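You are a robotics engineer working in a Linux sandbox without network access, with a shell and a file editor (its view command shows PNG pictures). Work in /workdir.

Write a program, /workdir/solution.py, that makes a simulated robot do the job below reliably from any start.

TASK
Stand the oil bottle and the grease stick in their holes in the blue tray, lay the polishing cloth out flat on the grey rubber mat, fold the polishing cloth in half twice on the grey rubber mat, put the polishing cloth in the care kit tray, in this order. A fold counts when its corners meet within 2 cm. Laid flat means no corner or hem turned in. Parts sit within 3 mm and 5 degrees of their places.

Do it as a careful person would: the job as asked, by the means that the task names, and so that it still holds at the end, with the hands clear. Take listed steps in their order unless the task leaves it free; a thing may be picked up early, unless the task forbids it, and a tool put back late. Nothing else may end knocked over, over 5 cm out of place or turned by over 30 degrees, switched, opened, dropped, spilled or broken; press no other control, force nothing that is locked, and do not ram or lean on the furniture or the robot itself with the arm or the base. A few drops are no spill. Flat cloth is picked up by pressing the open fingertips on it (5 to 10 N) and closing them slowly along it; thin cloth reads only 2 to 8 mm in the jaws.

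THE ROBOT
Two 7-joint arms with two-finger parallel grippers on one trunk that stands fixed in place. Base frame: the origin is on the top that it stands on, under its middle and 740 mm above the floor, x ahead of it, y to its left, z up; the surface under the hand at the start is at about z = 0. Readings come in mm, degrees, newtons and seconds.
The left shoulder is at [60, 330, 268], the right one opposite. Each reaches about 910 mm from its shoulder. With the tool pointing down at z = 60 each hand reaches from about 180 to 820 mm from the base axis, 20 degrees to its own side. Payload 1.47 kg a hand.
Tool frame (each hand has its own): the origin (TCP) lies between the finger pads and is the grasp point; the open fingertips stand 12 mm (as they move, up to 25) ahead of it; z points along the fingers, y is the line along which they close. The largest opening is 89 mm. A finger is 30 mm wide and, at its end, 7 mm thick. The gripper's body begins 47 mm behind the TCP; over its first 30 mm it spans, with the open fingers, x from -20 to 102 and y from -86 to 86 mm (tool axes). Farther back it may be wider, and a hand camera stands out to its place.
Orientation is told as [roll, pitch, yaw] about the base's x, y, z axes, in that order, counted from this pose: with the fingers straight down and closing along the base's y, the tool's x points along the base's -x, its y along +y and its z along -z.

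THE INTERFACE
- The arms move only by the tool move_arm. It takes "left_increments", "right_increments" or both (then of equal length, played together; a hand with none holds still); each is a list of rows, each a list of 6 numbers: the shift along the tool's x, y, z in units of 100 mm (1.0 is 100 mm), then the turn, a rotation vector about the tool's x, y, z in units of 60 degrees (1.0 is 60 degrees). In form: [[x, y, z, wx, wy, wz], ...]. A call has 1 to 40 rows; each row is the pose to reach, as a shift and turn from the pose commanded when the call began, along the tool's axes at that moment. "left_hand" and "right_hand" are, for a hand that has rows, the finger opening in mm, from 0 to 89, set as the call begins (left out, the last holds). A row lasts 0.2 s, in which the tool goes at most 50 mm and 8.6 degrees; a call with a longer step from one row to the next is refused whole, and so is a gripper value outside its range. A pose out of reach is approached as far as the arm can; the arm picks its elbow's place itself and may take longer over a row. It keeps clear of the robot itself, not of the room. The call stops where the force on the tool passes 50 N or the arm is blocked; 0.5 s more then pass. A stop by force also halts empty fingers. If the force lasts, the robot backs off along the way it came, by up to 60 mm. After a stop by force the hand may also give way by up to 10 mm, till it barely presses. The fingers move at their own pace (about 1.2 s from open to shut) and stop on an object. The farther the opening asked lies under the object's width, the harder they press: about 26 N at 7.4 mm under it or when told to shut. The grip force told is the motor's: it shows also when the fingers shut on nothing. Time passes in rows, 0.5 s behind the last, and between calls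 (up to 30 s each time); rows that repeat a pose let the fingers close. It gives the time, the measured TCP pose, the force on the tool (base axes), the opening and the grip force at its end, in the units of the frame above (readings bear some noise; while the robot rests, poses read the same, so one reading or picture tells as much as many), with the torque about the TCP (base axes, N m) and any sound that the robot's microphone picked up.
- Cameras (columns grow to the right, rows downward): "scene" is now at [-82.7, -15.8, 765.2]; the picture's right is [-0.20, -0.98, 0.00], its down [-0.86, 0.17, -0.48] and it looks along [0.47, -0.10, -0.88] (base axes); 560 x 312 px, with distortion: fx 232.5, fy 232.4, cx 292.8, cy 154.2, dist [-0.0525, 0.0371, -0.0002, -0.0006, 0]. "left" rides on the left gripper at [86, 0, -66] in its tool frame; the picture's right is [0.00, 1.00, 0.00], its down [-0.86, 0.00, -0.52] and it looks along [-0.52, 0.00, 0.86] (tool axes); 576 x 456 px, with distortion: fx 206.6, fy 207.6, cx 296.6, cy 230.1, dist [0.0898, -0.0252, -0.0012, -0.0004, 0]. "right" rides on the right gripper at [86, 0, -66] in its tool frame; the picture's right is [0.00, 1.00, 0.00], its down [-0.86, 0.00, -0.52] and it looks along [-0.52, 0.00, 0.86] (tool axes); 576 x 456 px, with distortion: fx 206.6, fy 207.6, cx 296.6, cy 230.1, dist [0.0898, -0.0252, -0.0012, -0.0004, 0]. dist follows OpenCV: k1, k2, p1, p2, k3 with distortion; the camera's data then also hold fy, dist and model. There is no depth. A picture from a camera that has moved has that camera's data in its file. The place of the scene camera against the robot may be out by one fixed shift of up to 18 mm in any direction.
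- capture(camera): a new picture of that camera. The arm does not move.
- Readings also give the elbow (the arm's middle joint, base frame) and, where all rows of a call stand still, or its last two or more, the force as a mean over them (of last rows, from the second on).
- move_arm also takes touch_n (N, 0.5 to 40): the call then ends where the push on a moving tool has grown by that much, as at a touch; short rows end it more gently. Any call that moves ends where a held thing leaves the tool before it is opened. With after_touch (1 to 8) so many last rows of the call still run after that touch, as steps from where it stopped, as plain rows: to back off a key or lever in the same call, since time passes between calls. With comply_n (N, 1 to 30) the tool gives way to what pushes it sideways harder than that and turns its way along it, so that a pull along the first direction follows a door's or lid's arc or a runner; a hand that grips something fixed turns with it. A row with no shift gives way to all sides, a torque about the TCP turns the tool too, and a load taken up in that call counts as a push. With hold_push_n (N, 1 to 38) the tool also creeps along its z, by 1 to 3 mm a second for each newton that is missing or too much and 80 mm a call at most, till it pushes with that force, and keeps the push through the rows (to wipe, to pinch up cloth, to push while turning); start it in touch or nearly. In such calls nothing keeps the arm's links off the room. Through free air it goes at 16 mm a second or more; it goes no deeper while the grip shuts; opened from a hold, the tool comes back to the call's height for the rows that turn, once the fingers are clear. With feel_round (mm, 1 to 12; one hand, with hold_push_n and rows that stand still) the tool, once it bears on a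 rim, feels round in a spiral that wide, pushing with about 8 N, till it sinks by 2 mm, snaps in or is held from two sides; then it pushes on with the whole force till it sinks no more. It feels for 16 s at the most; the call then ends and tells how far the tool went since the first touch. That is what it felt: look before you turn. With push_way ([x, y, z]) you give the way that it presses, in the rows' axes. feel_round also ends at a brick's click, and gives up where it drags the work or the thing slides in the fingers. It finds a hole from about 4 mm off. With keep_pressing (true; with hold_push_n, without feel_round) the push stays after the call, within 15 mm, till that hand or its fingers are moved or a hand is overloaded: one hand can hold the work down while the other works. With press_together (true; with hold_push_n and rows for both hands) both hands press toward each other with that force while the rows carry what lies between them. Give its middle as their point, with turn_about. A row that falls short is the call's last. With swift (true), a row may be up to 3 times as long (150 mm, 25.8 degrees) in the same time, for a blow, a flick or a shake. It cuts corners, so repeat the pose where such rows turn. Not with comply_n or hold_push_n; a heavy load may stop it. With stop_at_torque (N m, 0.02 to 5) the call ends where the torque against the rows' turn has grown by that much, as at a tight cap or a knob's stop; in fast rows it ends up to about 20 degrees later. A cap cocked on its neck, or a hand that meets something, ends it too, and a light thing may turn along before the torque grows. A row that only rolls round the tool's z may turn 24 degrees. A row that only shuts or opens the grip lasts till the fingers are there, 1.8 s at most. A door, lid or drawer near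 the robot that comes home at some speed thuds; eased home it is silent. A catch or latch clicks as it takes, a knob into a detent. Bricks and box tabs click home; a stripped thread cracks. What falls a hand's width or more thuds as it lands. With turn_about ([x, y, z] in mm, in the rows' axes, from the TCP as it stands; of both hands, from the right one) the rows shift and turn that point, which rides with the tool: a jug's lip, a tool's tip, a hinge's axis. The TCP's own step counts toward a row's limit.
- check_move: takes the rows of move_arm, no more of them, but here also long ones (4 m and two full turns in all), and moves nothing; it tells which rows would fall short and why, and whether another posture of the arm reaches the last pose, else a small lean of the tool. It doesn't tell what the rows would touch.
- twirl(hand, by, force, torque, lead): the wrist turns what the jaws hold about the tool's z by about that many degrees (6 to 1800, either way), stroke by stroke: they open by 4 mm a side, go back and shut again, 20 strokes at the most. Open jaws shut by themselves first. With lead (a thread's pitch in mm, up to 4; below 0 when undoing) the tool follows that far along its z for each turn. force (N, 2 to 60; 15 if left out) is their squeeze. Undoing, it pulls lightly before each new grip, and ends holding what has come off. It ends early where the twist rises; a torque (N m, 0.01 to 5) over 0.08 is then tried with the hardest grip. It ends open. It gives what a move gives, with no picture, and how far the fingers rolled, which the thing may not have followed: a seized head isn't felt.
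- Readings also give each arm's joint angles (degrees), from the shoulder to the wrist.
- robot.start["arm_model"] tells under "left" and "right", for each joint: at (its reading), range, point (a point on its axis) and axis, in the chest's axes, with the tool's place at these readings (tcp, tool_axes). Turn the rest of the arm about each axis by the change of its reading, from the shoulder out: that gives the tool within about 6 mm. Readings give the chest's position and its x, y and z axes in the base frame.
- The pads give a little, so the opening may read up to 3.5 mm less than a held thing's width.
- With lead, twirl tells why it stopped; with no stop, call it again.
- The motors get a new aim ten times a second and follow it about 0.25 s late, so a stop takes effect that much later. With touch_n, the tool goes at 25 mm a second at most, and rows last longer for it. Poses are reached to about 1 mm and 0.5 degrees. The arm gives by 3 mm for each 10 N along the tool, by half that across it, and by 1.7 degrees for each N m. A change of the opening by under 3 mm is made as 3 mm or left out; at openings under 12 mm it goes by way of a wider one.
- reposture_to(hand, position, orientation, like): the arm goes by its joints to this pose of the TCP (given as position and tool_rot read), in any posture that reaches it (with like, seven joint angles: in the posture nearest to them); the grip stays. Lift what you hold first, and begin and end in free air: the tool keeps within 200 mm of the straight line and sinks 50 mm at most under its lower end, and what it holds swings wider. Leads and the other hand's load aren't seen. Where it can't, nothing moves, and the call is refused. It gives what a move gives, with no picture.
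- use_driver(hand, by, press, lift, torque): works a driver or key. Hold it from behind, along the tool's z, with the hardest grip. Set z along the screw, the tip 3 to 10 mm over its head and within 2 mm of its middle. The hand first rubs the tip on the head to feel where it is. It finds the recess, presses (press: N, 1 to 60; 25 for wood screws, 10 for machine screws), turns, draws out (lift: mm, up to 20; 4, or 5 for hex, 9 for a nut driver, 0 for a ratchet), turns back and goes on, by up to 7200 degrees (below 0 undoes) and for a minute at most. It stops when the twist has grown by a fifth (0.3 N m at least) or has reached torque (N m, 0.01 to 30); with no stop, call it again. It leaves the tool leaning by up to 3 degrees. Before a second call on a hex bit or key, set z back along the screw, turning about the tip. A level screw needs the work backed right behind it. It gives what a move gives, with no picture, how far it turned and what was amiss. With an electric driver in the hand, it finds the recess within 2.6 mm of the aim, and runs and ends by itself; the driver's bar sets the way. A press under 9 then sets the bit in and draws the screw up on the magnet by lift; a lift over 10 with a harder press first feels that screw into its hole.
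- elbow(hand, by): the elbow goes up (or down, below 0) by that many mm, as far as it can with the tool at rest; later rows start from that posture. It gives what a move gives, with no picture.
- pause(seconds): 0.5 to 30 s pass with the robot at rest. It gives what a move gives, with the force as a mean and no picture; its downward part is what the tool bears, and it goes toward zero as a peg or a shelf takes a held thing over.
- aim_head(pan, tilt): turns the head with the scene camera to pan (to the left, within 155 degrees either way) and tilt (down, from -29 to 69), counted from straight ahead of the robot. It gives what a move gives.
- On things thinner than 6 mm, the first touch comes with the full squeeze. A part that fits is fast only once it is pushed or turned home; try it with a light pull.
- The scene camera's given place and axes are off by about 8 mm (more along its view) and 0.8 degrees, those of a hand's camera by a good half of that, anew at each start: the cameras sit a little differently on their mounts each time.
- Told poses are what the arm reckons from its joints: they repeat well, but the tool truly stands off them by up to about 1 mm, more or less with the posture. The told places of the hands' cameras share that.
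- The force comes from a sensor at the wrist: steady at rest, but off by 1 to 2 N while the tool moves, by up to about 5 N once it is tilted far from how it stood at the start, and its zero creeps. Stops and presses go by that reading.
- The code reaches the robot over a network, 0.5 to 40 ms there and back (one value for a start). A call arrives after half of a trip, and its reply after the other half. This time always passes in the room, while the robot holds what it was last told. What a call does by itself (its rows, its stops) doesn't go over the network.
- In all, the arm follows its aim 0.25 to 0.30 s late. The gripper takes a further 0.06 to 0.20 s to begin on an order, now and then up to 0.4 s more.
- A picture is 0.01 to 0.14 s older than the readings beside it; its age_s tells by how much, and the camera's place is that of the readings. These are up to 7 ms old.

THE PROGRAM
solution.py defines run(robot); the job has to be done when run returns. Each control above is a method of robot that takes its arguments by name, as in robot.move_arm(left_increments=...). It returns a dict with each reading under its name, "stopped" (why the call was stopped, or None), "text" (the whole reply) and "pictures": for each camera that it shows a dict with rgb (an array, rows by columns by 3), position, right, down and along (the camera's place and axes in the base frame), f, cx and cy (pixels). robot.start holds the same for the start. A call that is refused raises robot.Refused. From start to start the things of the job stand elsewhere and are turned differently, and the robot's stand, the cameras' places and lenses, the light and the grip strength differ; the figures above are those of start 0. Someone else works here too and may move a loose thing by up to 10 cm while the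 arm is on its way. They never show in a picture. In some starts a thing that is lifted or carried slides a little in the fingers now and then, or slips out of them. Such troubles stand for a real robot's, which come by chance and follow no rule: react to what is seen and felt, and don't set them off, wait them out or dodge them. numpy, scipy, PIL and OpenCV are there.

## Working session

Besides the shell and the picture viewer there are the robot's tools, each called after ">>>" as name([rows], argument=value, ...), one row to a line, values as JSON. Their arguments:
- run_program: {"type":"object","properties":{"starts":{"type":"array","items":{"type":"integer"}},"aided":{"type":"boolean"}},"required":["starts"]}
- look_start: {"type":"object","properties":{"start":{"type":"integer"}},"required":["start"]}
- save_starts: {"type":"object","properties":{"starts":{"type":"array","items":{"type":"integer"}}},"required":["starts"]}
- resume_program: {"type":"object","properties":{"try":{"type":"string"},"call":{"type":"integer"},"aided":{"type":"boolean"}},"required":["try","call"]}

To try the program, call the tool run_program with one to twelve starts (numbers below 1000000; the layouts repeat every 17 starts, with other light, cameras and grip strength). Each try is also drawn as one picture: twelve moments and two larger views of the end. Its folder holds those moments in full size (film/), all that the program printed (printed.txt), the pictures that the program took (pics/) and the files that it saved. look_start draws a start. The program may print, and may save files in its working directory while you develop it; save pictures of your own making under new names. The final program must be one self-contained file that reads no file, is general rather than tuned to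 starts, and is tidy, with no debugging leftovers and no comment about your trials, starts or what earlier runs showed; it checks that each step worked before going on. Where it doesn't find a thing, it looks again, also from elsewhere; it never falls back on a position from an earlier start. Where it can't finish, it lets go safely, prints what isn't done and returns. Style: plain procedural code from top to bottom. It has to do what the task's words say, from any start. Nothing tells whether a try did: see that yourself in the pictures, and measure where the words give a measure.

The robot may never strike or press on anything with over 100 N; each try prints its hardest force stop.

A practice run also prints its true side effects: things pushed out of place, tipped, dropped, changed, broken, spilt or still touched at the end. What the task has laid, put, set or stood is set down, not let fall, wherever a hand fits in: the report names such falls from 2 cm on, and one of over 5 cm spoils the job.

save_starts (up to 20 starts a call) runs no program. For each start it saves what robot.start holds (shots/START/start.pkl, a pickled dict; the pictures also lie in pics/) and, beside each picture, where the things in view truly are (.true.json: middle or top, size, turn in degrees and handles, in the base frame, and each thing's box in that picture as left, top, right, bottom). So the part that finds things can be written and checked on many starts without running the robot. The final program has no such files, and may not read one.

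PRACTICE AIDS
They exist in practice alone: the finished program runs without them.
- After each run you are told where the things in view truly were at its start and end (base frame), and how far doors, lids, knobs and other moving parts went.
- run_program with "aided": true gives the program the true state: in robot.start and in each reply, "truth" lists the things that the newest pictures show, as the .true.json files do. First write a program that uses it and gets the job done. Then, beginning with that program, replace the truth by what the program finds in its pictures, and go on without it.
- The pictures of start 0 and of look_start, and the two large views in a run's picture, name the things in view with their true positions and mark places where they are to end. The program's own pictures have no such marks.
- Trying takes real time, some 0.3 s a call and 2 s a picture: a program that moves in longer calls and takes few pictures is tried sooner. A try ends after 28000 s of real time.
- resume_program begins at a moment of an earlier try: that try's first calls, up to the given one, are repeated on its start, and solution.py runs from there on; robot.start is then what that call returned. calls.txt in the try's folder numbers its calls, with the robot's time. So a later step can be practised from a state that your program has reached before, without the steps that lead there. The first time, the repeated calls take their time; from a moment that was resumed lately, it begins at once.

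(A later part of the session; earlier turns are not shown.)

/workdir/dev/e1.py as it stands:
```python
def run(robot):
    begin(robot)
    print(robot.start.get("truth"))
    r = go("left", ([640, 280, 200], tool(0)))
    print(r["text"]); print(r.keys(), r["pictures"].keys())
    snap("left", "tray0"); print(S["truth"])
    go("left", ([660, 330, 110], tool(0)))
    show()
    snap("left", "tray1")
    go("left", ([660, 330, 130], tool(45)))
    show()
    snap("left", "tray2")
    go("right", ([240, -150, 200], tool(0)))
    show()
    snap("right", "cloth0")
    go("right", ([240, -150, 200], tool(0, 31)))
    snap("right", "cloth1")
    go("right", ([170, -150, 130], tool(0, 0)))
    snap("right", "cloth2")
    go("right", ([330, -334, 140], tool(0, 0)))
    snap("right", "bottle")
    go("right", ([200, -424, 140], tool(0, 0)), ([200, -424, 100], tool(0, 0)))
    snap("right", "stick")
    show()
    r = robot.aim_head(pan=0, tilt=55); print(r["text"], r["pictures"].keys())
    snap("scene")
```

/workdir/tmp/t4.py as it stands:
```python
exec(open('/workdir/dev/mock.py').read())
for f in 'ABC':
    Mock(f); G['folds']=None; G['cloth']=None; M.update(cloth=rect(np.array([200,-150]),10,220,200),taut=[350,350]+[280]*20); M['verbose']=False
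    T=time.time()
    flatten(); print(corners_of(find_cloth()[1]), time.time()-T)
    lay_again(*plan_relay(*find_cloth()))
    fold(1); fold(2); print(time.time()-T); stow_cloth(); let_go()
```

```bash
cd /workdir; sed -i "s#'src/p#'p#g" tmp/e1.py; python3 tmp/e1.py; cat dev/ed.py; timeout 500 python3 tmp/t4.py 2>&1 | tail -15; sed -n 350,389p src/p0_head.py; cat src/p3_cloth.py
```

```text
def sub(f,a,b):
    f='/workdir/src/'+f if not f.startswith('/') else f
    s=open(f).read(); assert s.count(a)==1,(f,a,s.count(a)); open(f,'w').write(s.replace(a,b))
def cut(f,a,b,new):
    f='/workdir/src/'+f
    s=open(f).read(); i=s.index(a); j=s.index(b,i) if b else len(s); open(f,'w').write(s[:i]+new+s[j:])
[[ 258.34    3.98]
 [ 491.02 -228.84]
 [ 723.73    3.97]
 [ 490.94  236.74]] 2.484821081161499
17.752331733703613
[[ 188.26    4.03]
 [ 420.95 -228.78]
 [ 653.77    4.04]
 [ 421.06  236.74]] 2.2098095417022705
17.29425024986267
[[130.41 364.58]
 [130.53  35.52]
 [459.55  35.3 ]
 [459.47 364.49]] 2.3943896293640137
18.70283603668213
    for hand in empty:
        if hand not in goals or length(goals[hand][0] - pose_of(hand)[0]) > 100:
            untwist(hand)
    travel_together({hand: parked(hand) for hand in empty if hand not in goals and length(pose_of(hand)[0] - parked(hand)[0]) > 30},
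                    grip=89, exact=False)
    travel_together(goals, **options)


def travel_together(goals, **options):
    routes = {}
    for hand, (p1, R1) in goals.items():
        p0, R0 = pose_of(hand)
        floor = CLEAR if length(increment((p0, R0), (at(p1, p0[2]), R1))) > 0.7 else 0
        if p0[2] < max(floor, 80) - 10:
            move({hand: [(at(p0, max(floor, 80)), R0)]})
        routes[hand] = [(at(p1, max(p1[2], floor)), R1), (p1, R1)]
    if routes:
        move(routes, arc=True, **options)


def let_go():
    """Set down whatever is still in the fingers, open them and draw the hands up."""
    holding = [hand for hand in G["holding"] if reading(hand, "finger_gap") >= G["holding"][hand]]
    G["holding"].clear()

    def to_height(hands, z, **options):
        if hands:
            move({hand: [(at(pose_of(hand)[0], z), pose_of(hand)[1])] for hand in hands}, exact=False, **options)

    def open_and_leave(hand):
        if pose_of(hand)[0][2] < CLEAR:
            stay([hand], 3, max(50, reading(hand, "finger_gap")))
            to_height([hand], CLEAR)

    steps = [lambda: to_height([hand for hand in holding if pose_of(hand)[0][2] > 130], 130),
             lambda: to_height([hand for hand in holding if pose_of(hand)[0][2] > 60], 45, step=5, touch_n=4),
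             *(lambda hand=hand: open_and_leave(hand) for hand in HANDS)]
    for step in steps:
        try:
            step()


# ---------------------------------------------------------------- pinching and carrying cloth

def fingertips(hand):
    p, R = pose_of(hand)
    return p + TIP * R[:, 2]


def yaw_now(hand):
    return yaw_and_lean(hand, *pose_of(hand))[0]


def tips_ahead(gap):
    return np.interp(gap, (0, 25, 40, 55, 70, 89), (24.6, 25.3, 24.4, 22.1, 18.8, 12.3))


def load_of(hand):
    """The force in N and the torque in N mm on a hand, in its tool's axes."""
    return np.array([reading(hand, "contact_force"), np.multiply(reading(hand, "torque"), 1000)]) @ pose_of(hand)[1]


def evening_roll(hand):
    """The roll that makes the two fingertips of a pressing hand bear alike. One that bears little slides over cloth."""
    force, torque = load_of(hand) - G["unloaded"][hand]
    gap = reading(hand, "finger_gap")
    moment = torque[0] + tips_ahead(gap) * force[1]
    return moment * (0.0012 + 0.8 / (gap / 2 + 3.5) ** 2)


def work_pressed(paths, gap=None, most=0.3):
    """Go on pressing, and take each hand from the first of its poses through the others."""
    rolls = {hand: turn((np.clip(evening_roll(hand), -most, most), 0, 0)) for hand in paths}
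    play({hand: [(p, R @ rolls[hand]) for p, R in poses[1:]] for hand, poses in paths.items()}, gap,
         {hand: poses[0] for hand, poses in paths.items()}, hold_push_n=PUSH)


def press_on(hands):
    """From just above the cloth, press on it with both fingertips of each hand."""
    G["unloaded"] = {hand: load_of(hand) for hand in hands}
    for _ in range(3):
        stay(hands, 6, hold_push_n=PUSH)
        if min(G["unloaded"][hand][0, 2] - load_of(hand)[0, 2] for hand in hands) > PUSH / 2:
            break
    else:
        raise RuntimeError("the fingertips met nothing to press on")
    for _ in range(3):
        if max(abs(evening_roll(hand)) for hand in hands) < 0.25:
            break
        work_pressed({hand: [pose_of(hand)] * 3 for hand in hands}, most=0.8)


def jaws_pose(hand, grip, depth, gap, z, stack=0):
    """Fingers astride an edge, with their tips at height z and the inner one a depth inside it, whatever the gap.

    The outer finger is held lower by the stack under the inner one.
    """
    edge, inward, yaw = grip
    tilt = leaning(inward, np.degrees(np.arctan2(stack, max(gap, 12) + 7)))
    pitched = (tool(yaw) @ turn((0, pitch, 0)) for pitch in sorted(range(-32, 33, 4), key=abs))
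    R = tilt @ min(pitched, key=lambda R: overreach(hand, at(edge + depth / 2 * inward, MAT_Z + TIP), R, 10))
    return at(edge + (depth - max(gap, 3) / 2) * inward, z) - tips_ahead(gap) * R[:, 2], R


def press_and_slide(grips, stances, above, stacks):
    """Come down on the cloth, and work the fingers through stances: each the inner one's depth, and the gap."""
    move({hand: [jaws_pose(hand, grip, *stances[0], ground_height(grip[0] + stances[0][0] * grip[1]) + above + rise, stacks[hand])
                 for rise in (45, 16, 0)] for hand, grip in grips.items()}, step=25, rest=2)
    press_on(grips)
    for before, after in itertools.pairwise(np.array(stances, float)):
        work_pressed({hand: [jaws_pose(hand, grip, *stance, 0, stacks[hand]) for stance in (before, (before + after) / 2, after)]
                      for hand, grip in grips.items()}, after[1])


def take_up(hands):
    """Lift what has been pinched a little. The arms spring back from pressing, and longer moves are true again."""
    G["holding"].update(dict.fromkeys(hands, 1.0))
    lifted = {hand: [shifted(hand, 14 * UP)] for hand in hands}
    try:
        move(lifted, rest=1)
    except RuntimeError:
        check_hold()
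        move(lifted, step=5, rest=1)


def hover_for_pinch(grips, stances=PINCH):
    travel({hand: jaws_pose(hand, grip, *stances[0], 90) for hand, grip in grips.items()}, grip=stances[0][1], rest=1, exact=False)


def on_one_level(picture, grip, depth, gap):
    """A grip on an edge that is still there, moved inward until its outer finger has no step to climb."""
    edge, inward, yaw = grip
    inside, outside = (colour(picture, "yellow", at(edge + np.outer(run, inward), MAT_Z)) for run in ((25, 35, 45), (-15, -22, -30)))
    if inside.max() < 0.5 or outside.min() > 0.5 and beyond_mat(edge) < -10:
        raise RuntimeError("the cloth is no longer where it was")
    for shift in range(0, 60, 3):
        finger = edge + (shift + depth - gap - 4) * inward + np.outer((-8, 8), way(bearing(inward) + 90))
        table = sum(colour(picture, name, at(finger - 8 * inward, 0)) for name in ("green", "yellow")) > 0.5
        if np.where(table | (beyond_mat(finger) < 0), ground_height(finger), -1).max() >= ground_height(edge + (shift + depth) * inward):
            return edge + shift * inward, inward, yaw
    raise RuntimeError("there is no room for a finger beside the cloth")


def close_on(grips, picture_of, above, stack=LAYER, stances=PINCH):
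    """Pinch the cloth at each hand's (edge, inward, yaw), if the pictures show its edge there."""
    level = {hand: on_one_level(picture_of[hand], grip, *stances[0]) for hand, grip in grips.items()}
    # A grip that has moved far inward has both of its fingers on the cloth.
    press_and_slide(level, stances, above, {hand: stack * (length(level[hand][0] - grips[hand][0]) < 13) for hand in grips})
    G["inward"].update({hand: bearing(inward) - yaw for hand, (_, inward, yaw) in grips.items()})
    take_up(grips)


def pinch_corners(grips, stack=LAYER, stances=PINCH):
    """Take a corner with each hand, after a close look at it."""
    hover_for_pinch(grips, stances)
    pictures = {hand: capture(hand) for hand in grips}
    for hand, (corner, inward, yaw) in grips.items():
        seen = tip_near(pictures[hand], corner, inward, 25)
        grips[hand] = (corner if seen is None else seen, inward, yaw)
    close_on(grips, pictures, 8, stack, stances)


def smooth(grips, stroke=SMOOTH):
    """Press the outer finger on the cloth just inside its edge, and draw it outward."""
    travel({hand: jaws_pose(hand, grip, *stroke[0], 58) for hand, grip in grips.items()}, grip=stroke[0][1], rest=1, exact=False)
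    press_and_slide(grips, stroke, 10, dict.fromkeys(grips, 0))
    move({hand: [shifted(hand, 60 * UP)] for hand in grips})


def grip_now(hand):
    """The edge that a hand holds, as it will lie when it is flat again."""
    inward = way(yaw_now(hand) + G["inward"][hand])
    return fingertips(hand)[:2] - (PINCH[-1][0] - 1.5) * inward, inward, yaw_now(hand)


def set_free(hands):
    """Let the held corners spring open, and smooth them down."""
    grips = {hand: grip_now(hand) for hand in hands}
    release(hands, 45)
    smooth(grips)


def poses_along(hand, tips, yaws):
    """Poses for the fingertips' way on from where they are; the wrist stops short of its travel's ends."""
    turns = [wrist_turn(hand, p, yaw) for p, yaw in zip([fingertips(hand), *tips], [yaw_now(hand), *yaws])]
    turns = np.clip(np.unwrap(turns, period=360)[1:], 10, 350)
    return [tip_pose(hand, tip, azimuth(hand, tip) + SIDE[hand] * turned) for tip, turned in zip(tips, turns)]


def way_along(profile, origin, body):
    return [at(origin + s * body, MAT_Z + z) for s, z in profile]


def hem_between(left, right):
    """A line between the hands: its middle, the bearing that it faces and its width."""
    return (left + right) / 2, wrap(bearing(left - right) - 90), length((left - right)[:2])


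def hem_ends(hand, middles, facings, width):
    return [middle + at(SIDE[hand] * width / 2 * way(facing + 90), 0) for middle, facing in zip(middles, facings)]


def hem_cost(middles, facing, width):
    """How awkward it is to carry a hem through these places; the arms must not come to cross."""
    ends = {hand: hem_ends(hand, middles, [facing] * len(middles), width) for hand in HANDS}
    cost = (facing / 15) ** 2 + 3 * max(abs(facing) - 60, 0)
    for hand in HANDS:
        strains = [strain(hand, tip) for tip in ends[hand]]
        cost += max(strains) + strains[-1] + 2 * max(10 - beyond_tray(ends[hand]).min(), 0)
    return cost


def carry_hem(middles, facing=None, width=None, step=30, **options):
    """Carry what both hands hold through these places. It turns and widens on the way to the first."""
    start, facing_now, width_now = hem_between(*map(fingertips, HANDS))
    turned = 0 if facing is None else wrap(facing - facing_now)
    shares = np.linspace(0, 1, int(abs(turned) / 15) + 2)[1:]
    middles = [start + share * (middles[0] - start) for share in shares] + list(middles[1:])
    turns = turned * np.r_[shares, np.ones(len(middles) - len(shares))]
    ends = {hand: hem_ends(hand, middles, facing_now + turns, width or width_now) for hand in HANDS}
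    return move({hand: poses_along(hand, ends[hand], yaw_now(hand) + turns) for hand in HANDS}, step=step, **options)


def plan_hem(ends, middles, facing):
    """The cost and the grips of taking a hem by its corners and carrying it through these places.

    The cloth's body lies to the left of the way from the first end to the second.
    """
    body = way(bearing(ends[1] - ends[0]) + 90)
    corners = dict(zip(HANDS, sorted(ends, key=lambda end: -end[1])))
    middle, facing_now, width = hem_between(*corners.values())
    width -= CLOTH - FLAT_WIDTH
    cost = hem_cost([at(middle + 30 * body, MAT_Z)], facing_now, width) + abs(facing - facing_now) / 10
    grips = {}
    for hand, corner in corners.items():
        outward = SIDE[hand] * way(facing_now + 90)
        inward, yaw = unit(body - outward), bearing(-outward - body)
        tips = [at(corner + 40 * inward, MAT_Z), *hem_ends(hand, middles, [facing] * len(middles), width)]
        yaws = yaw + np.r_[0, np.full(len(middles), facing - facing_now)]
        # The cameras go on the outside where they can.
        costs = [yaw_cost(hand, tips, yaws), yaw_cost(hand, tips, yaws + 180) + 20]
        grips[hand] = (corner, inward, yaw + 180 * np.argmin(costs))
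        pitch = np.degrees(length(jaws_pose(hand, grips[hand], *PINCH_FLAT[0], MAT_Z)[1][:2, 2]))
        cost += min(costs) + strain(hand, tips[0]) + 4 * pitch
    return cost + hem_cost(middles, facing, width), grips


def side_of(ends):
    """Whether the cloth's body lies ahead of this hem (1) or behind it (-1)."""
    return 1 if ends[0][1] > ends[1][1] else -1


def lift_hem(body, slack):
    """Peel the cloth off the table, rising toward its body so as not to drag it."""
    middle, _, width = hem_between(*map(fingertips, HANDS))
    carry_hem(way_along([(20, 45), (50, 130), (110, 320)], middle[:2], body), width=max(width - slack, min(width, APART)), step=40)


def stretch():
    """Draw the hands apart, in front of the robot, until the cloth between them is taut. Gives their distance."""
    middle = at(np.mean([G["shoulder"][hand] for hand in HANDS], 0)[:2] + (340, 0), 340)
    carry_hem([middle], 0, rest=2)
    if not carry_hem([middle], 0, 470, step=5, touch_n=3):
        raise RuntimeError("the cloth did not come taut")
    check_hold()
    return hem_between(*map(fingertips, HANDS))[2] - 8


def square_hands(side, width):
    """Turn each hand to suit a corner of the hem that they hold, with the cloth's body on this side of it."""
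    carry_hem([hem_between(*map(fingertips, HANDS))[0]], width=width - 12)
    move({hand: poses_along(hand, [fingertips(hand)], [bearing((side, -SIDE[hand])) - G["inward"][hand]]) for hand in HANDS})


# ---------------------------------------------------------------- laying the cloth out flat

def off_table(points):
    spots = at(points, 0)
    table = colour(G["survey"], "green", spots) + colour(G["survey"], "yellow", spots) > 0.5
    return np.where(table | (beyond_mat(points) < 0), 0, 60) + np.maximum(70 - beyond_tray(points), 0)


def pinch_edge(picture, outline):
    """Take the cloth by its edge, best a hand's width along a hem from a flat corner."""
    inward, unlikely = inward_of(outline, 20), np.full(len(outline), 40.0)
    for tip, sign, run in itertools.product(tips_of(picture, outline), (1, -1), range(80, 130)):
        k = (tip["index"] + sign * run) % len(outline)
        unlikely[k] = min(unlikely[k], tip["fault"] + 3 * max(run - length(outline[k] - tip["place"]), 0) + abs(run - 105) / 5)
    unlikely += np.abs(bends(outline)) / 5 + G["dice"].uniform(0, 6, len(outline))

    def grip(hand, k, slant):
        closing = way(bearing(inward[k]) + slant)
        return outline[k], closing, best_yaw(hand, [at(outline[k], 0)], [bearing(closing) + 90])

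    def cost(choice):
        hand, k, _ = choice
        tip = at(outline[k] + 30 * inward[k], MAT_Z)
        return (unlikely[k] + 1.5 * strain(hand, tip) + yaw_cost(hand, [tip], [grip(*choice)[2]])
                + off_table(outline[[k]] - 15 * inward[k])[0] / 2 - 4 * SIDE[hand])
    hand, k, slant = min(itertools.product(HANDS, range(0, len(outline), 10), (-28, 28)), key=cost)
    grips = {hand: grip(hand, k, slant)}
    hover_for_pinch(grips)
    close_on(grips, {hand: capture(hand)}, 20)


def pinch_top(outline):
    """Take only the top layer of folded cloth, off its middle."""
    box = box_of(outline)
    spot = box.mean(0) + G["dice"].choice((-1, 1), 2) * (0.22, 0.1) @ (box[1:3] - box[:2])
    hand, along = min(HANDS, key=lambda hand: strain(hand, at(spot, MAT_Z))), bearing(box[1] - box[0])
    grips = {hand: (spot - 15 * way(along), way(along), 0, best_yaw(hand, [at(spot, 0)], [along]) - along)}
    travel({hand: ridge_pose(grips[hand], RIDGE_GAPS[0], 70)}, grip=RIDGE_GAPS[0])
    press_down(grips, RIDGE_GAPS[0], 20)
    close_ridge(grips)
    take_up(grips)


def drag_out(hand):
    """Let the cloth hang from one hand and trail it out, so that a corner comes to lie at its far end."""
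    def cost(choice):
        end, body = choice[0], way(SIDE[hand] * choice[1])
        tails = end + np.outer((0, 250, 350, 450), body)
        return (sum(strain(hand, tip) for tip in way_along(DRAG[::3], end, body)) + off_table(tails).sum()
                + sum(strain(OTHER[hand], at(tail, MAT_Z)) for tail in tails[1:])
                + abs(choice[1] + 90) / 5 + length(tails[2] - G["mat"][0]) / 20)
    end, angle = min(itertools.product(grid(G["mat"][0], 240, 40).reshape(-1, 2), range(-135, -44, 15)), key=cost)
    body = way(SIDE[hand] * angle)
    tips = [at(fingertips(hand), 300)] + way_along(DRAG, end, body)
    move({hand: [tip_pose(hand, tips[0], yaw_now(hand))]
          + [tip_pose(hand, tip, azimuth(hand, tip) + SIDE[hand] * 150) for tip in tips[1:]]}, step=35)
    return end + 300 * body


def pinch_tip(hand, near, score):
    """Look at the cloth about a place and take the tip that scores best. The other hand lets go if it is in the way."""
    picture, outline = look_at_cloth(hand, near, 240)
    tips = [] if outline is None else tips_of(picture, outline)
    if not tips:
        raise RuntimeError("no corner of the cloth was seen")
    free = [tip for tip in tips if length(tip["place"] + 30 * tip["inward"] - fingertips(OTHER[hand])[:2]) > APART - 25]
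    if not free:
        release([OTHER[hand]], 50)
    best = max(free or tips, key=lambda tip: score(tip["place"]) - min(tip["fault"], 30))
    corner, inward = best["place"], best["inward"]
    pinch_corners({hand: (corner, inward, best_yaw(hand, [at(corner + 30 * inward, 0)], [bearing(inward) + 90]))})
    return inward


def trail_out(width):
    """Lay what hangs between the hands toward the robot, with its lowest tip on the mat."""
    def cost(choice):
        end, facing = choice
        lowest = end + np.outer((200, 310), way(facing))
        return (hem_cost(way_along(TRAIL[::3], end, way(facing)), facing, width)
                + off_table(lowest).sum() + np.clip(beyond_mat(lowest) + 40, 0, 60).sum() / 3
                + sum(strain(hand, at(lowest[1], MAT_Z)) for hand in HANDS))
    end, facing = min(itertools.product(grid(G["mat"][0], 240, 40).reshape(-1, 2), range(-60, 61, 20)), key=cost)
    carry_hem(way_along(TRAIL, end, way(facing)), facing, width)
    return end, way(facing)


def plan_lay(side, width):
    """The cost, way and facing of the best lay on the mat, with the body ahead of the hem (1) or behind it (-1)."""
    middle, angle = G["mat"]
    plans = []
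    for facing, shift, lay in itertools.product(wrap(angle + np.arange(0, 360, 90)), (-25, 0, 25), LAYS):
        end = middle + shift * way(angle) - side * (width / 2 - 8) * way(facing)
        middles = way_along(lay, end, side * way(facing))
        plans.append((hem_cost(middles[::3], facing, width) + abs(shift) / 3 - lay[0][0] / 4, middles, facing))
    return min(plans, key=lambda plan: plan[0])


def lay_flat(side, width):
    _, middles, facing = plan_lay(side, width)
    carry_hem(middles[:1], facing, width, rest=3)
    carry_hem(middles[1:], facing, width)
    G["cloth"], G["last hem"] = G["mat"][0], middles[-1][:2]
    set_free(HANDS)


def shake_out(picture, outline):
    """From any heap, get to two neighbouring corners: what hangs lowest is a corner."""
    folded = 0.8 * area(box_of(outline)) < area(outline) < 0.62 * CLOTH ** 2 and beyond_mat(outline).max() < 30
    if folded:
        pinch_top(outline)
    else:
        pinch_edge(picture, outline)
    G["cloth"] = None
    for _ in range(6):
        if len(G["holding"]) == 1:
            older, = G["holding"]
            tail, held = drag_out(older), fingertips(older)[:2]
            pinch_tip(OTHER[older], tail, lambda tip: length(tip - held))
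            if older in G["holding"]:
                lift_hem(np.zeros(2), 30)
                width = stretch()
            continue
        end, body = trail_out(width)
        held = fingertips(OTHER[older])[:2]
        release([older], 50)
        inward = pinch_tip(older, end + 170 * body, lambda tip: (tip - end) @ body - max(270 - length(tip - held), 0))
        older = OTHER[older]
        if older in G["holding"]:
            ahead = way(hem_between(*map(fingertips, HANDS))[1])
            side = np.sign(inward @ ahead)
            lift_hem(side * ahead, 30)
            width = stretch()
            if 240 < width < 320:
                square_hands(side, width)
                return lay_flat(side, stretch())
    raise RuntimeError("no two neighbouring corners were found")


def plan_relay(picture, outline):
    """The grips and the side of the best hem that looks whole and flat, or None.

    A hem that is turned in looks much the same, and stays so in the fingers: the one held last has to wait its turn.
    """
    plans = []
    for a, b in itertools.permutations(tips_of(picture, outline), 2):
        ends = np.array([a["place"], b["place"]])
        edge = np.roll(outline, -a["index"], 0)[:(b["index"] - a["index"]) % len(outline)]
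        crooked = np.abs(local(edge, ends[0], bearing(ends[1] - ends[0]))[:, 1]).max()
        short = abs(length(ends[1] - ends[0]) - CLOTH)
        if short < 35 and crooked < 25 and max(a["fault"], b["fault"]) < 25 and abs(ends[1, 1] - ends[0, 1]) > 110:
            side = side_of(ends)
            _, middles, facing = plan_lay(side, FLAT_WIDTH)
            cost, grips = plan_hem(ends, middles[::3], facing)
            cost += 250 * (G["last hem"] is not None and length(ends.mean(0) - G["last hem"]) < 90)
            plans.append((cost / 4 + short + crooked + a["fault"] + b["fault"] + G["dice"].uniform(0, 8), grips, side))
    if plans:
        travel({})
    for _, grips, side in sorted(plans, key=lambda plan: plan[0]):
        if in_reach({hand: [jaws_pose(hand, grip, *PINCH_FLAT[0], z) for z in (CLEAR, MAT_Z)] for hand, grip in grips.items()}):
            return grips, side
    return None


def lay_again(grips, side):
    pinch_corners(grips, 0, PINCH_FLAT)
    lift_hem(side * way(hem_between(*map(fingertips, HANDS))[1]), 5)
    lay_flat(side, stretch())


def smooth_corner(corner, inward):
    """Look closely at a corner from the side, and stroke it out if it is bent. True if it then lies flat."""
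    def cost(choice):
        return strain(choice[0], spot) + yaw_cost(choice[0], [spot], [choice[1]])
    spot = at(corner + 30 * inward, MAT_Z)
    hand, yaw = choice = min(itertools.product(HANDS, bearing(inward) + np.array([-90, 90])), key=cost)
    if cost(choice) > 50:
        return corner_seen(look_down(hand, corner + 60 * inward, 240), corner, inward)[1] < 15
    for stroke in (SMOOTH, SMOOTH_LONG, SMOOTH, None):
        travel({hand: tip_pose(hand, at(corner + 15 * inward - 20 * way(yaw), 80), yaw)}, grip=89, exact=False)
        corner, fault = corner_seen(capture(hand), corner, inward)
        if fault < 6 or stroke is None:
            return fault < 10
        smooth({hand: (corner, inward, yaw)}, stroke)


def lies_spread(corners):
    return corners is not None and np.abs(sides_of(corners) - CLOTH - 3).max() < 12 and beyond_mat(corners).max() < 10


def flatten():
    relays = 0
    for _ in range(10):
        picture, outline = find_cloth()
        corners = corners_of(outline)
        if lies_spread(corners):
            if all(smooth_corner(corner, unit(corners.mean(0) - corner)) for corner in corners):
                G["folds"] = 0
                return
            picture, outline = find_cloth()
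        plan = relays < 3 and area(outline) > 0.6 * CLOTH ** 2 and plan_relay(picture, outline)
        relays = relays + 1 if plan else 0
        if plan:
            lay_again(*plan)
        else:
            shake_out(picture, outline)
    raise RuntimeError("the cloth would not lie flat")
```

```bash
cd /workdir; cat src/p4_fold.py src/p5_run.py; cat dev/x4.py; cat dev/build.sh
```

```text
# ---------------------------------------------------------------- lifting the cloth by a fold line
# The fingers pinch up a ridge at each end of the line. Both halves then hang from it and are trailed down together.

def ridge_pose(grip, gap, z):
    """Fingers astride a fold line, with the outer edges of their tips at its end. A pitch lifts the inner edges."""
    end, inward, pitch, flip = grip
    tilt = leaning(inward, pitch)
    R = tilt @ tool(bearing(inward) + flip)
    return at(end, z + 30 * max(-way(pitch)[1], 0)) + 15 * tilt @ at(inward, 0) - tips_ahead(gap) * R[:, 2], R


def stations_of(middle, turned, lay, end, body, roll):
    """The places and turns of a held fold line's middle, from the pinch to the end of the lay."""
    places = way_along(lay, end, body)
    places[-1][2] -= 0.3 * roll
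    top = at(middle, places[0][2])
    turns = [leaning(body, share * roll) @ turn(share * turned * UP) for share in (0.33, 0.67, 1)]
    return ([(at(middle, MAT_Z), np.eye(3)), (top, np.eye(3))]
            + [(top + share * (places[0] - top), T) for share, T in zip((0.33, 0.67), turns)]
            + [(place, turns[-1]) for place in places])


def course_of(pose, stations):
    return [(place + T @ (pose[0] - stations[0][0]), T @ pose[1]) for place, T in stations]


def course_cost(hand, course):
    """How far poses are out of reach, or too near the last joint's ends or what the hand must not touch."""
    tips = [p + TIP * R[:, 2] for p, R in course]
    yaws = [bearing(-R[:, 0]) for _, R in course]
    return 3 * max(overreach(hand, *pose, 20) for pose in course) + max(nearness(hand, tip) for tip in tips) + yaw_cost(hand, tips, yaws)


def arms_crowding(poses):
    """By how much one hand's wrist comes too near the other arm, seen from above."""
    wrists = {hand: (p - 247 * R[:, 2])[:2] for hand, (p, R) in poses.items()}
    arms = {hand: np.linspace(G["shoulder"][hand][:2], wrists[hand], 12) for hand in HANDS}
    return max(190 - min(length(arms[hand] - wrists[OTHER[hand]]).min() for hand in HANDS), 0)


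def pitches_for(inward, loose):
    """The pitches that suit a fold line's end: on one layer, at loose hems, or on the crease of a fold."""
    return (0, -14, 14) if loose is None else (20,) if inward @ loose < 0 else (8,)


def ridge_grips(ends, loose, stations=None):
    """The cost, grips and courses of the best way to pinch a fold line's ends and take it through these stations.

    Where the cloth is folded already, loose points from its crease to its hems.
    """
    grips, courses, total = {}, {}, 0
    for hand, end in ends.items():
        options, inward = [], unit(ends[OTHER[hand]] - end)
        for pitch, flip in itertools.product(pitches_for(inward, loose), FLIPS[1 if loose is None else 2]):
            pose = ridge_pose((end, inward, pitch, flip), 0, MAT_Z)
            course = course_of(pose, stations) if stations else [pose]
            options.append((course_cost(hand, course) + abs(pitch) + flip / 10, (end, inward, pitch, flip), course))
        cost, grips[hand], courses[hand] = min(options, key=lambda option: option[0])
        total += cost
    return total + max(arms_crowding(dict(zip(courses, poses))) for poses in zip(*courses.values())), grips, courses


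def sequel_cost(layers, middle, body):
    """How badly it suits the next step that a fold lies at middle, with its hems toward body."""
    if layers == 2:
        return abs(wrap(bearing(body) - bearing(-way_into_bay()))) / 3
    lines = [{hand: middle + a * SIDE[hand] * CLOTH / 4 * body for hand in HANDS} for a in (-1, 1)]
    return min(ridge_grips(ends, body)[0] + (hem_between(*ends.values())[1] / 12) ** 2 for ends in lines)


def plan_fold(lines, layers):
    """The best grips on one of these fold lines, and the stations of a lay that leaves the cloth well on the mat."""
    loose = None if layers == 1 else G["body"]
    choices = [dict(zip(HANDS, ends)) for line in lines for ends in (line, line[::-1])]
    choices = sorted(choices, key=lambda ends: ridge_grips(ends, loose)[0])[:2]
    places = []
    for facing, side, shift in itertools.product(range(-90, 91, 15), (1, -1), grid((0, 0), 90, 30).reshape(-1, 2)):
        body, across = side * way(facing), way(facing + 90)
        middle = G["mat"][0] + shift @ [body, across]
        margin = -beyond_mat([middle + (a * body + b * across * 2 / layers) * CLOTH / 4 for a in (-1, 1) for b in (-1, 1)]).max()
        if margin > 0:
            places.append((1.5 * max(20 - margin, 0) + length(shift) / 20 + sequel_cost(layers, middle, body), facing, middle, body))
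    plans = []
    for (cost, facing, middle, body), ends in itertools.product(sorted(places, key=lambda place: place[0])[:150], choices):
        centre, facing_now, _ = hem_between(*ends.values())
        for roll, lay in itertools.product(ROLLS[layers], FOLD_LAYS):
            stations = stations_of(centre, wrap(facing - facing_now), lay, middle - (CLOTH / 4 - 25) * body, body, roll)
            awkward, grips, courses = ridge_grips(ends, loose, stations)
            hem = stations[4][0][:2] + np.outer((-1, 0, 1), way(facing + 90)) * CLOTH / 2 / layers
            awkward += 3 * max(30 - beyond_tray(hem).min(), 0) + abs(wrap(facing - facing_now)) / 10
            plans.append((cost + awkward - roll - lay[0][0] / 3, courses, grips, stations, middle, body))
    plans.sort(key=lambda plan: plan[0])
    return next((plan for plan in plans[:60] if in_reach(plan[1])), plans[0])[2:]


def hover_over(grips, gap):
    """Bring the hands over their grips from outside, so that they cannot meet on the way."""
    travel({hand: ridge_pose((grip[0] - 40 * grip[1], *grip[1:]), gap, 110) for hand, grip in grips.items()}, grip=gap, exact=False)
    move({hand: [ridge_pose(grip, gap, 42)] for hand, grip in grips.items()}, rest=1)


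def hem_ahead(hand, grip, gap):
    """How far inward from a grip the cloth begins, on the worse of the two fingers' sides."""
    end, inward = grip[:2]
    steps = np.arange(-30, 30, 0.25)
    asides = np.outer((-1, 1), (gap / 2 - 7, gap / 2 + 14))[..., None, None] * way(bearing(inward) + 90)
    yellow = colour(capture(hand), "yellow", at(end + steps[:, None] * inward + asides, MAT_Z + LAYER)) > 0.5
    if yellow[..., 0].any() or not yellow.any(-1).all():
        raise RuntimeError("the cloth is no longer where it was")
    return steps[yellow.argmax(-1)].mean(1).max()


def slid(grip, by, pitch=None):
    end, inward, own_pitch, flip = grip
    return end + by * inward, inward, own_pitch if pitch is None else pitch, flip


def press_down(grips, gap, above=10):
    move({hand: [ridge_pose(grip, gap, above + rise) for rise in (12, 0)] for hand, grip in grips.items()}, step=15, rest=2)
    press_on(grips)


def shift_pressed(grips, goals, gaps, shares):
    """While the fingers press on the cloth, take them from one set of grips and one gap to another."""
    paths = {}
    for hand, grip in grips.items():
        by, pitch = (goals[hand][0] - grip[0]) @ grip[1], goals[hand][2] - grip[2]
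        paths[hand] = [ridge_pose(slid(grip, share * by, grip[2] + share * pitch), gaps[0] + share * (gaps[1] - gaps[0]), 0)
                       for share in (0, *shares)]
    work_pressed(paths, gaps[1] if gaps[1] != gaps[0] else None)
    return goals


def close_ridge(grips):
    for gaps in itertools.pairwise(RIDGE_GAPS):
        shift_pressed(grips, grips, gaps, (0.5, 1))


def bare_lower_hem(grips, hand, gap):
    """Draw the upper hem back with flat fingertips, and rock them over onto the hem below.

    Fingers that close on the upper layer alone only drag it over the lower one.
    """
    pitch = grips[hand][2]
    grips = {**grips, hand: slid(grips[hand], hem_ahead(hand, grips[hand], gap) - 13, 0)}
    press_down(grips, gap)
    grips = shift_pressed(grips, {**grips, hand: slid(grips[hand], 14)}, (gap, gap), (0.25, 0.5, 0.75, 1, 1))
    more = hem_ahead(hand, grips[hand], gap) + 2
    if more > 14:
        raise RuntimeError("the hems do not lie together")
    grips = shift_pressed(grips, {**grips, hand: slid(grips[hand], more)}, (gap, gap), (0.5, 1))
    return shift_pressed(grips, {**grips, hand: slid(grips[hand], 0, pitch)}, (gap, gap), (0.3, 0.6, 1, 1, 1))


def lay_down(grips, stations):
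    """Take the pinched fold line, a little slack, through a lay's stations. Let it go and draw the fingers out."""
    courses = {hand: course_of((pose_of(hand)[0] + at(grip[1], 0), ridge_pose(grip, 0, 0)[1]), stations) for hand, grip in grips.items()}
    take_up(grips)
    move({hand: course[1:5] for hand, course in courses.items()}, step=30, rest=2)
    move({hand: course[5:] for hand, course in courses.items()}, step=25, rest=1)
    release(grips, 36)
    move({hand: [shifted(hand, -50 * pose_of(hand)[1][:, 2])] for hand in grips})


def lying_as(outline, size):
    """The cloth's corners. It has to lie as a rectangle of this size."""
    corners = corners_of(outline)
    if corners is None or np.abs(np.sort(sides_of(corners)) - np.repeat(size, 2) - 4).max() > 18:
        G["folds"] = None
        raise RuntimeError("the cloth does not lie as it should")
    return corners


def edge_middle(corners, outline, direction):
    """The middle of the cloth's side that faces a direction, and the way inward from it."""
    middles = (corners + np.roll(corners, -1, 0)) / 2
    middle = middles[np.argmax(middles @ direction)]
    inward = unit(corners.mean(0) - middle)
    depth, aside = local(outline, middle, bearing(inward)).T
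    return middle + np.median(depth[(np.abs(aside) < 35) & (depth < 50)]) * inward, inward


def fold(layers):
    """Fold the cloth in half, from one layer or from two."""
    _, outline = find_cloth()
    corners = lying_as(outline, (CLOTH / layers, CLOTH))
    directions = unit(np.diff(corners[:3], axis=0)) if layers == 1 else [G["body"]]
    lines = [[edge_middle(corners, outline, a * direction)[0] for a in (1, -1)] for direction in directions]
    grips, stations, middle, body = plan_fold(lines, layers)
    hover_over(grips, RIDGE_GAPS[0])
    if layers == 1:
        grips = {hand: slid(grip, hem_ahead(hand, grip, RIDGE_GAPS[0]) + 7) for hand, grip in grips.items()}
        press_down(grips, RIDGE_GAPS[0])
    else:
        loose = max(HANDS, key=lambda hand: grips[hand][0] @ G["body"])
        grips = bare_lower_hem({**grips, OTHER[loose]: slid(grips[OTHER[loose]], 9)}, loose, RIDGE_GAPS[0])
    G["folds"] = None
    close_ridge(grips)
    lay_down(grips, stations)
    G["loose"] = None if layers == 1 else unit((stations[-1][1] @ at(G["body"], 0))[:2])
    G["cloth"], G["body"], G["folds"] = middle, body, layers


# ---------------------------------------------------------------- putting the cloth in the tray

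def bay_middle():
    return G["tray"][0] + BAY_OFFSET * way(G["tray"][1])


def way_into_bay():
    """The direction from the mat into the bay, square to one of its low walls."""
    return max((way(G["tray"][1] + angle) for angle in (90, 180, 270)), key=lambda entry: entry @ (bay_middle() - G["mat"][0]))


def draw_into_bay(edge, inward):
    """Take the folded cloth by the middle of its last fold, and draw it low over the tray's wall."""
    entry = way_into_bay()
    end = bay_middle() + (104 - PINCH_FOLDED[-1][0]) * entry
    tips = [at(edge + 20 * inward, 40), *way_along([step for step in INTO_BAY if step[0] <= max((end - edge) @ entry, 0)], end, -entry)]
    turns = np.r_[0, np.full(len(tips) - 1, wrap(bearing(-entry) - bearing(inward)))]
    grips = {"left": (edge, inward, best_yaw("left", tips, bearing(inward) + 90 + turns))}
    hover_for_pinch(grips, PINCH_FOLDED)
    close_on(grips, {"left": capture("left")}, 16, 4 * LAYER, PINCH_FOLDED)
    G["body"] = unit(inward - entry)
    move({"left": poses_along("left", tips, yaw_now("left") + turns)}, step=20, rest=1)
    release(["left"], 45)
    move({"left": [shifted("left", 70 * UP)]})
    G["cloth"], G["body"] = bay_middle(), -entry


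def wipe_top_layer(corners):
    """Stroke the top layer toward the hems at the loose corners: it will creep back as it goes over the tray's wall."""
    edge = corners[np.argmax(corners @ (G["body"] + G["loose"]))] - 35 * G["loose"]
    spot = at(edge - 60 * G["body"], MAT_Z)
    hand, yaw = min(itertools.product(HANDS, bearing(G["body"]) + np.array([-90, 90])),
                    key=lambda choice: strain(choice[0], spot) + yaw_cost(choice[0], [spot], [choice[1]]))
    smooth({hand: (edge, -G["body"], yaw)}, WIPE)
    G["loose"] = None


def in_bay(outline):
    return np.abs(local(outline, bay_middle(), G["tray"][1])).max() < BAY / 2 + 6


def stow_cloth():
    for _ in range(3):
        find_tray()
        _, outline = find_cloth()
        if in_bay(outline) and 0.2 < area(outline) / CLOTH ** 2 < 0.33:
            return
        corners = lying_as(outline, (CLOTH / 2, CLOTH / 2))
        if G["loose"] is not None:
            wipe_top_layer(corners)
        draw_into_bay(*edge_middle(corners, outline, -G["body"]))
    raise RuntimeError("the cloth did not come to lie in the tray")


# ---------------------------------------------------------------- the job

def begin(robot):
    cameras = HANDS + ("scene",)
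    G.update({"robot": robot, "reading": robot.start, "holding": {}, "stowed": {}, "tray": None, "hole end": None,
              "cloth": None, "last hem": None, "inward": {}, "folds": None, "dice": np.random.default_rng(0),
              "mount": {c: np.zeros(6) for c in cameras}, "gain": {c: np.ones(3) for c in cameras},
              "shoulder": {h: np.add(robot.start["chest position"], robot.start["arm_model"][h]["point"][1]) for h in HANDS}})


def see_to_cloth():
    """Go on from as many folds as the cloth is known to have."""
    if G["folds"] is None:
        flatten()
    if G["folds"] == 0:
        fold(1)
    if G["folds"] == 1:
        fold(2)
    stow_cloth()


def worked(tries, step, *arguments):
    for _ in range(tries):
        try:
            step(*arguments)
            return True
        except RuntimeError as trouble:
            print("Trouble:", trouble)
            let_go()
    return False


def run(robot):
    begin(robot)
    steps = [("finding the mat", 3, find_mat), *(("standing the %s in its hole" % name, 6, stow_part, name) for name in PARTS),
             ("flattening, folding and stowing the cloth", 20, see_to_cloth)]
    for k, (_, *step) in enumerate(steps):
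        if not worked(*step):
            print("Not done:", "; ".join(step[0] for step in steps[k:]))
            break
    worked(2, travel, {})
LIMIT = 750
def pairs():
    c = true_corners(); return "pairs " + " ".join("%.0f" % v for v in sorted(length(c[i] - c[j]) for i in range(4) for j in range(i))[:6])
def offs(c, body):
    c = c[np.argsort(c[:, 2])]; l = local(c, c[0, :2], bearing(body))
    return " ".join("(%3.0f %3.0f z%2.0f)" % (*p, z) for p, z in zip(l, c[:, 2])) + " max %.0f" % max(length(a - b) for a in c for b in c)
def groups():
    c = true_corners()
    if G["folds"] == 2: return [c]
    c = c[np.argsort(c[:, :2] @ way(bearing(G["body"]) + 90))]; return [c[:2], c[2:]]
def peek():
    for c in groups():
        corner = c[:, :2].mean(0); mid = np.array(D["truth"]["polishing cloth"]["centre"][:2]); across = way(bearing(G["body"]) + 90)
        inward = unit(-G["body"] + np.sign((mid - corner) @ across) * across); tip = at(corner - 10 * inward, 50 if beyond_tray(corner) > 60 else 70)
        hand = min(HANDS, key=lambda h: strain(h, tip) + yaw_cost(h, [tip], [bearing(inward)]))
        if strain(hand, tip) + yaw_cost(hand, [tip], [bearing(inward)]) < 30:
            travel({hand: tip_pose(hand, tip, bearing(inward))}, grip=89, exact=False); capture(hand)
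def _after(name, text, then=None):
    f = globals()[name]
    def _w(*a, **k):
        if G["reading"]["t"] > LIMIT and name in ("shake_out", "lay_again"): raise SystemError("time")
        out = f(*a, **k)
        print(text(*a), "t%.0f" % G["reading"]["t"], _cloth())
        if then: then()
        return out
    globals()[name] = _w
_after("shake_out", lambda *a: "# shaken")
_after("lay_again", lambda *a: "# relaid")
_after("lies_spread", lambda c: "# FLAT? " + ("none" if c is None else "%s mat %.0f" % (sides_of(c).round(), beyond_mat(c).max())))
_cs = corner_seen
def corner_seen(picture, corner, inward):
    q, fault = _cs(picture, corner, inward); c = true_corners(); k = length(c[:, :2] - q).argmin()
    print("#c %d f%.0f(%.0f,z%.0f)" % (k, fault, length(c[k, :2] - q), c[k, 2]))
    return q, fault
_ut = untwist
def untwist(hand):
    t, j = G["reading"]["t"], reading(hand, "joint angles"); _ut(hand)
    if G["reading"]["t"] > t: print("  UNTWIST", hand, j, "->", reading(hand, "joint angles"), "%.1f s" % (G["reading"]["t"] - t))
_after("flatten", lambda: "# FLAT sides %s z %s" % (sides_of(true_corners()).round(), true_corners()[:, 2]))
_after("fold", lambda n: "# FOLD%d " % n + " | ".join(offs(c, G["body"]) for c in groups()), peek)
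_after("draw_into_bay", lambda *a: "# DRAWN " + offs(true_corners(), G["body"]))
_after("stow_cloth", lambda: "# STOWED")
_after("wipe_top_layer", lambda *a: "# WIPED " + offs(true_corners(), G["body"]))
_pl = play
def play(*a, **k):
    s = _pl(*a, **k)
    if s and "touch_n" not in k and "left the tool" not in s: print("# STOP", s[:120], reading("left", "joint angles"), reading("right", "joint angles"))
    return s
#!/bin/bash
# build.sh [extra.py]  -> dev solution with hooks
cd /workdir
cat src/p[0-9]*.py dev/trace.py dev/res.py $(for f in "$@"; do echo dev/$f; done) dev/hooks.py > solution.py
python3 -m py_compile solution.py && wc -l solution.py
```

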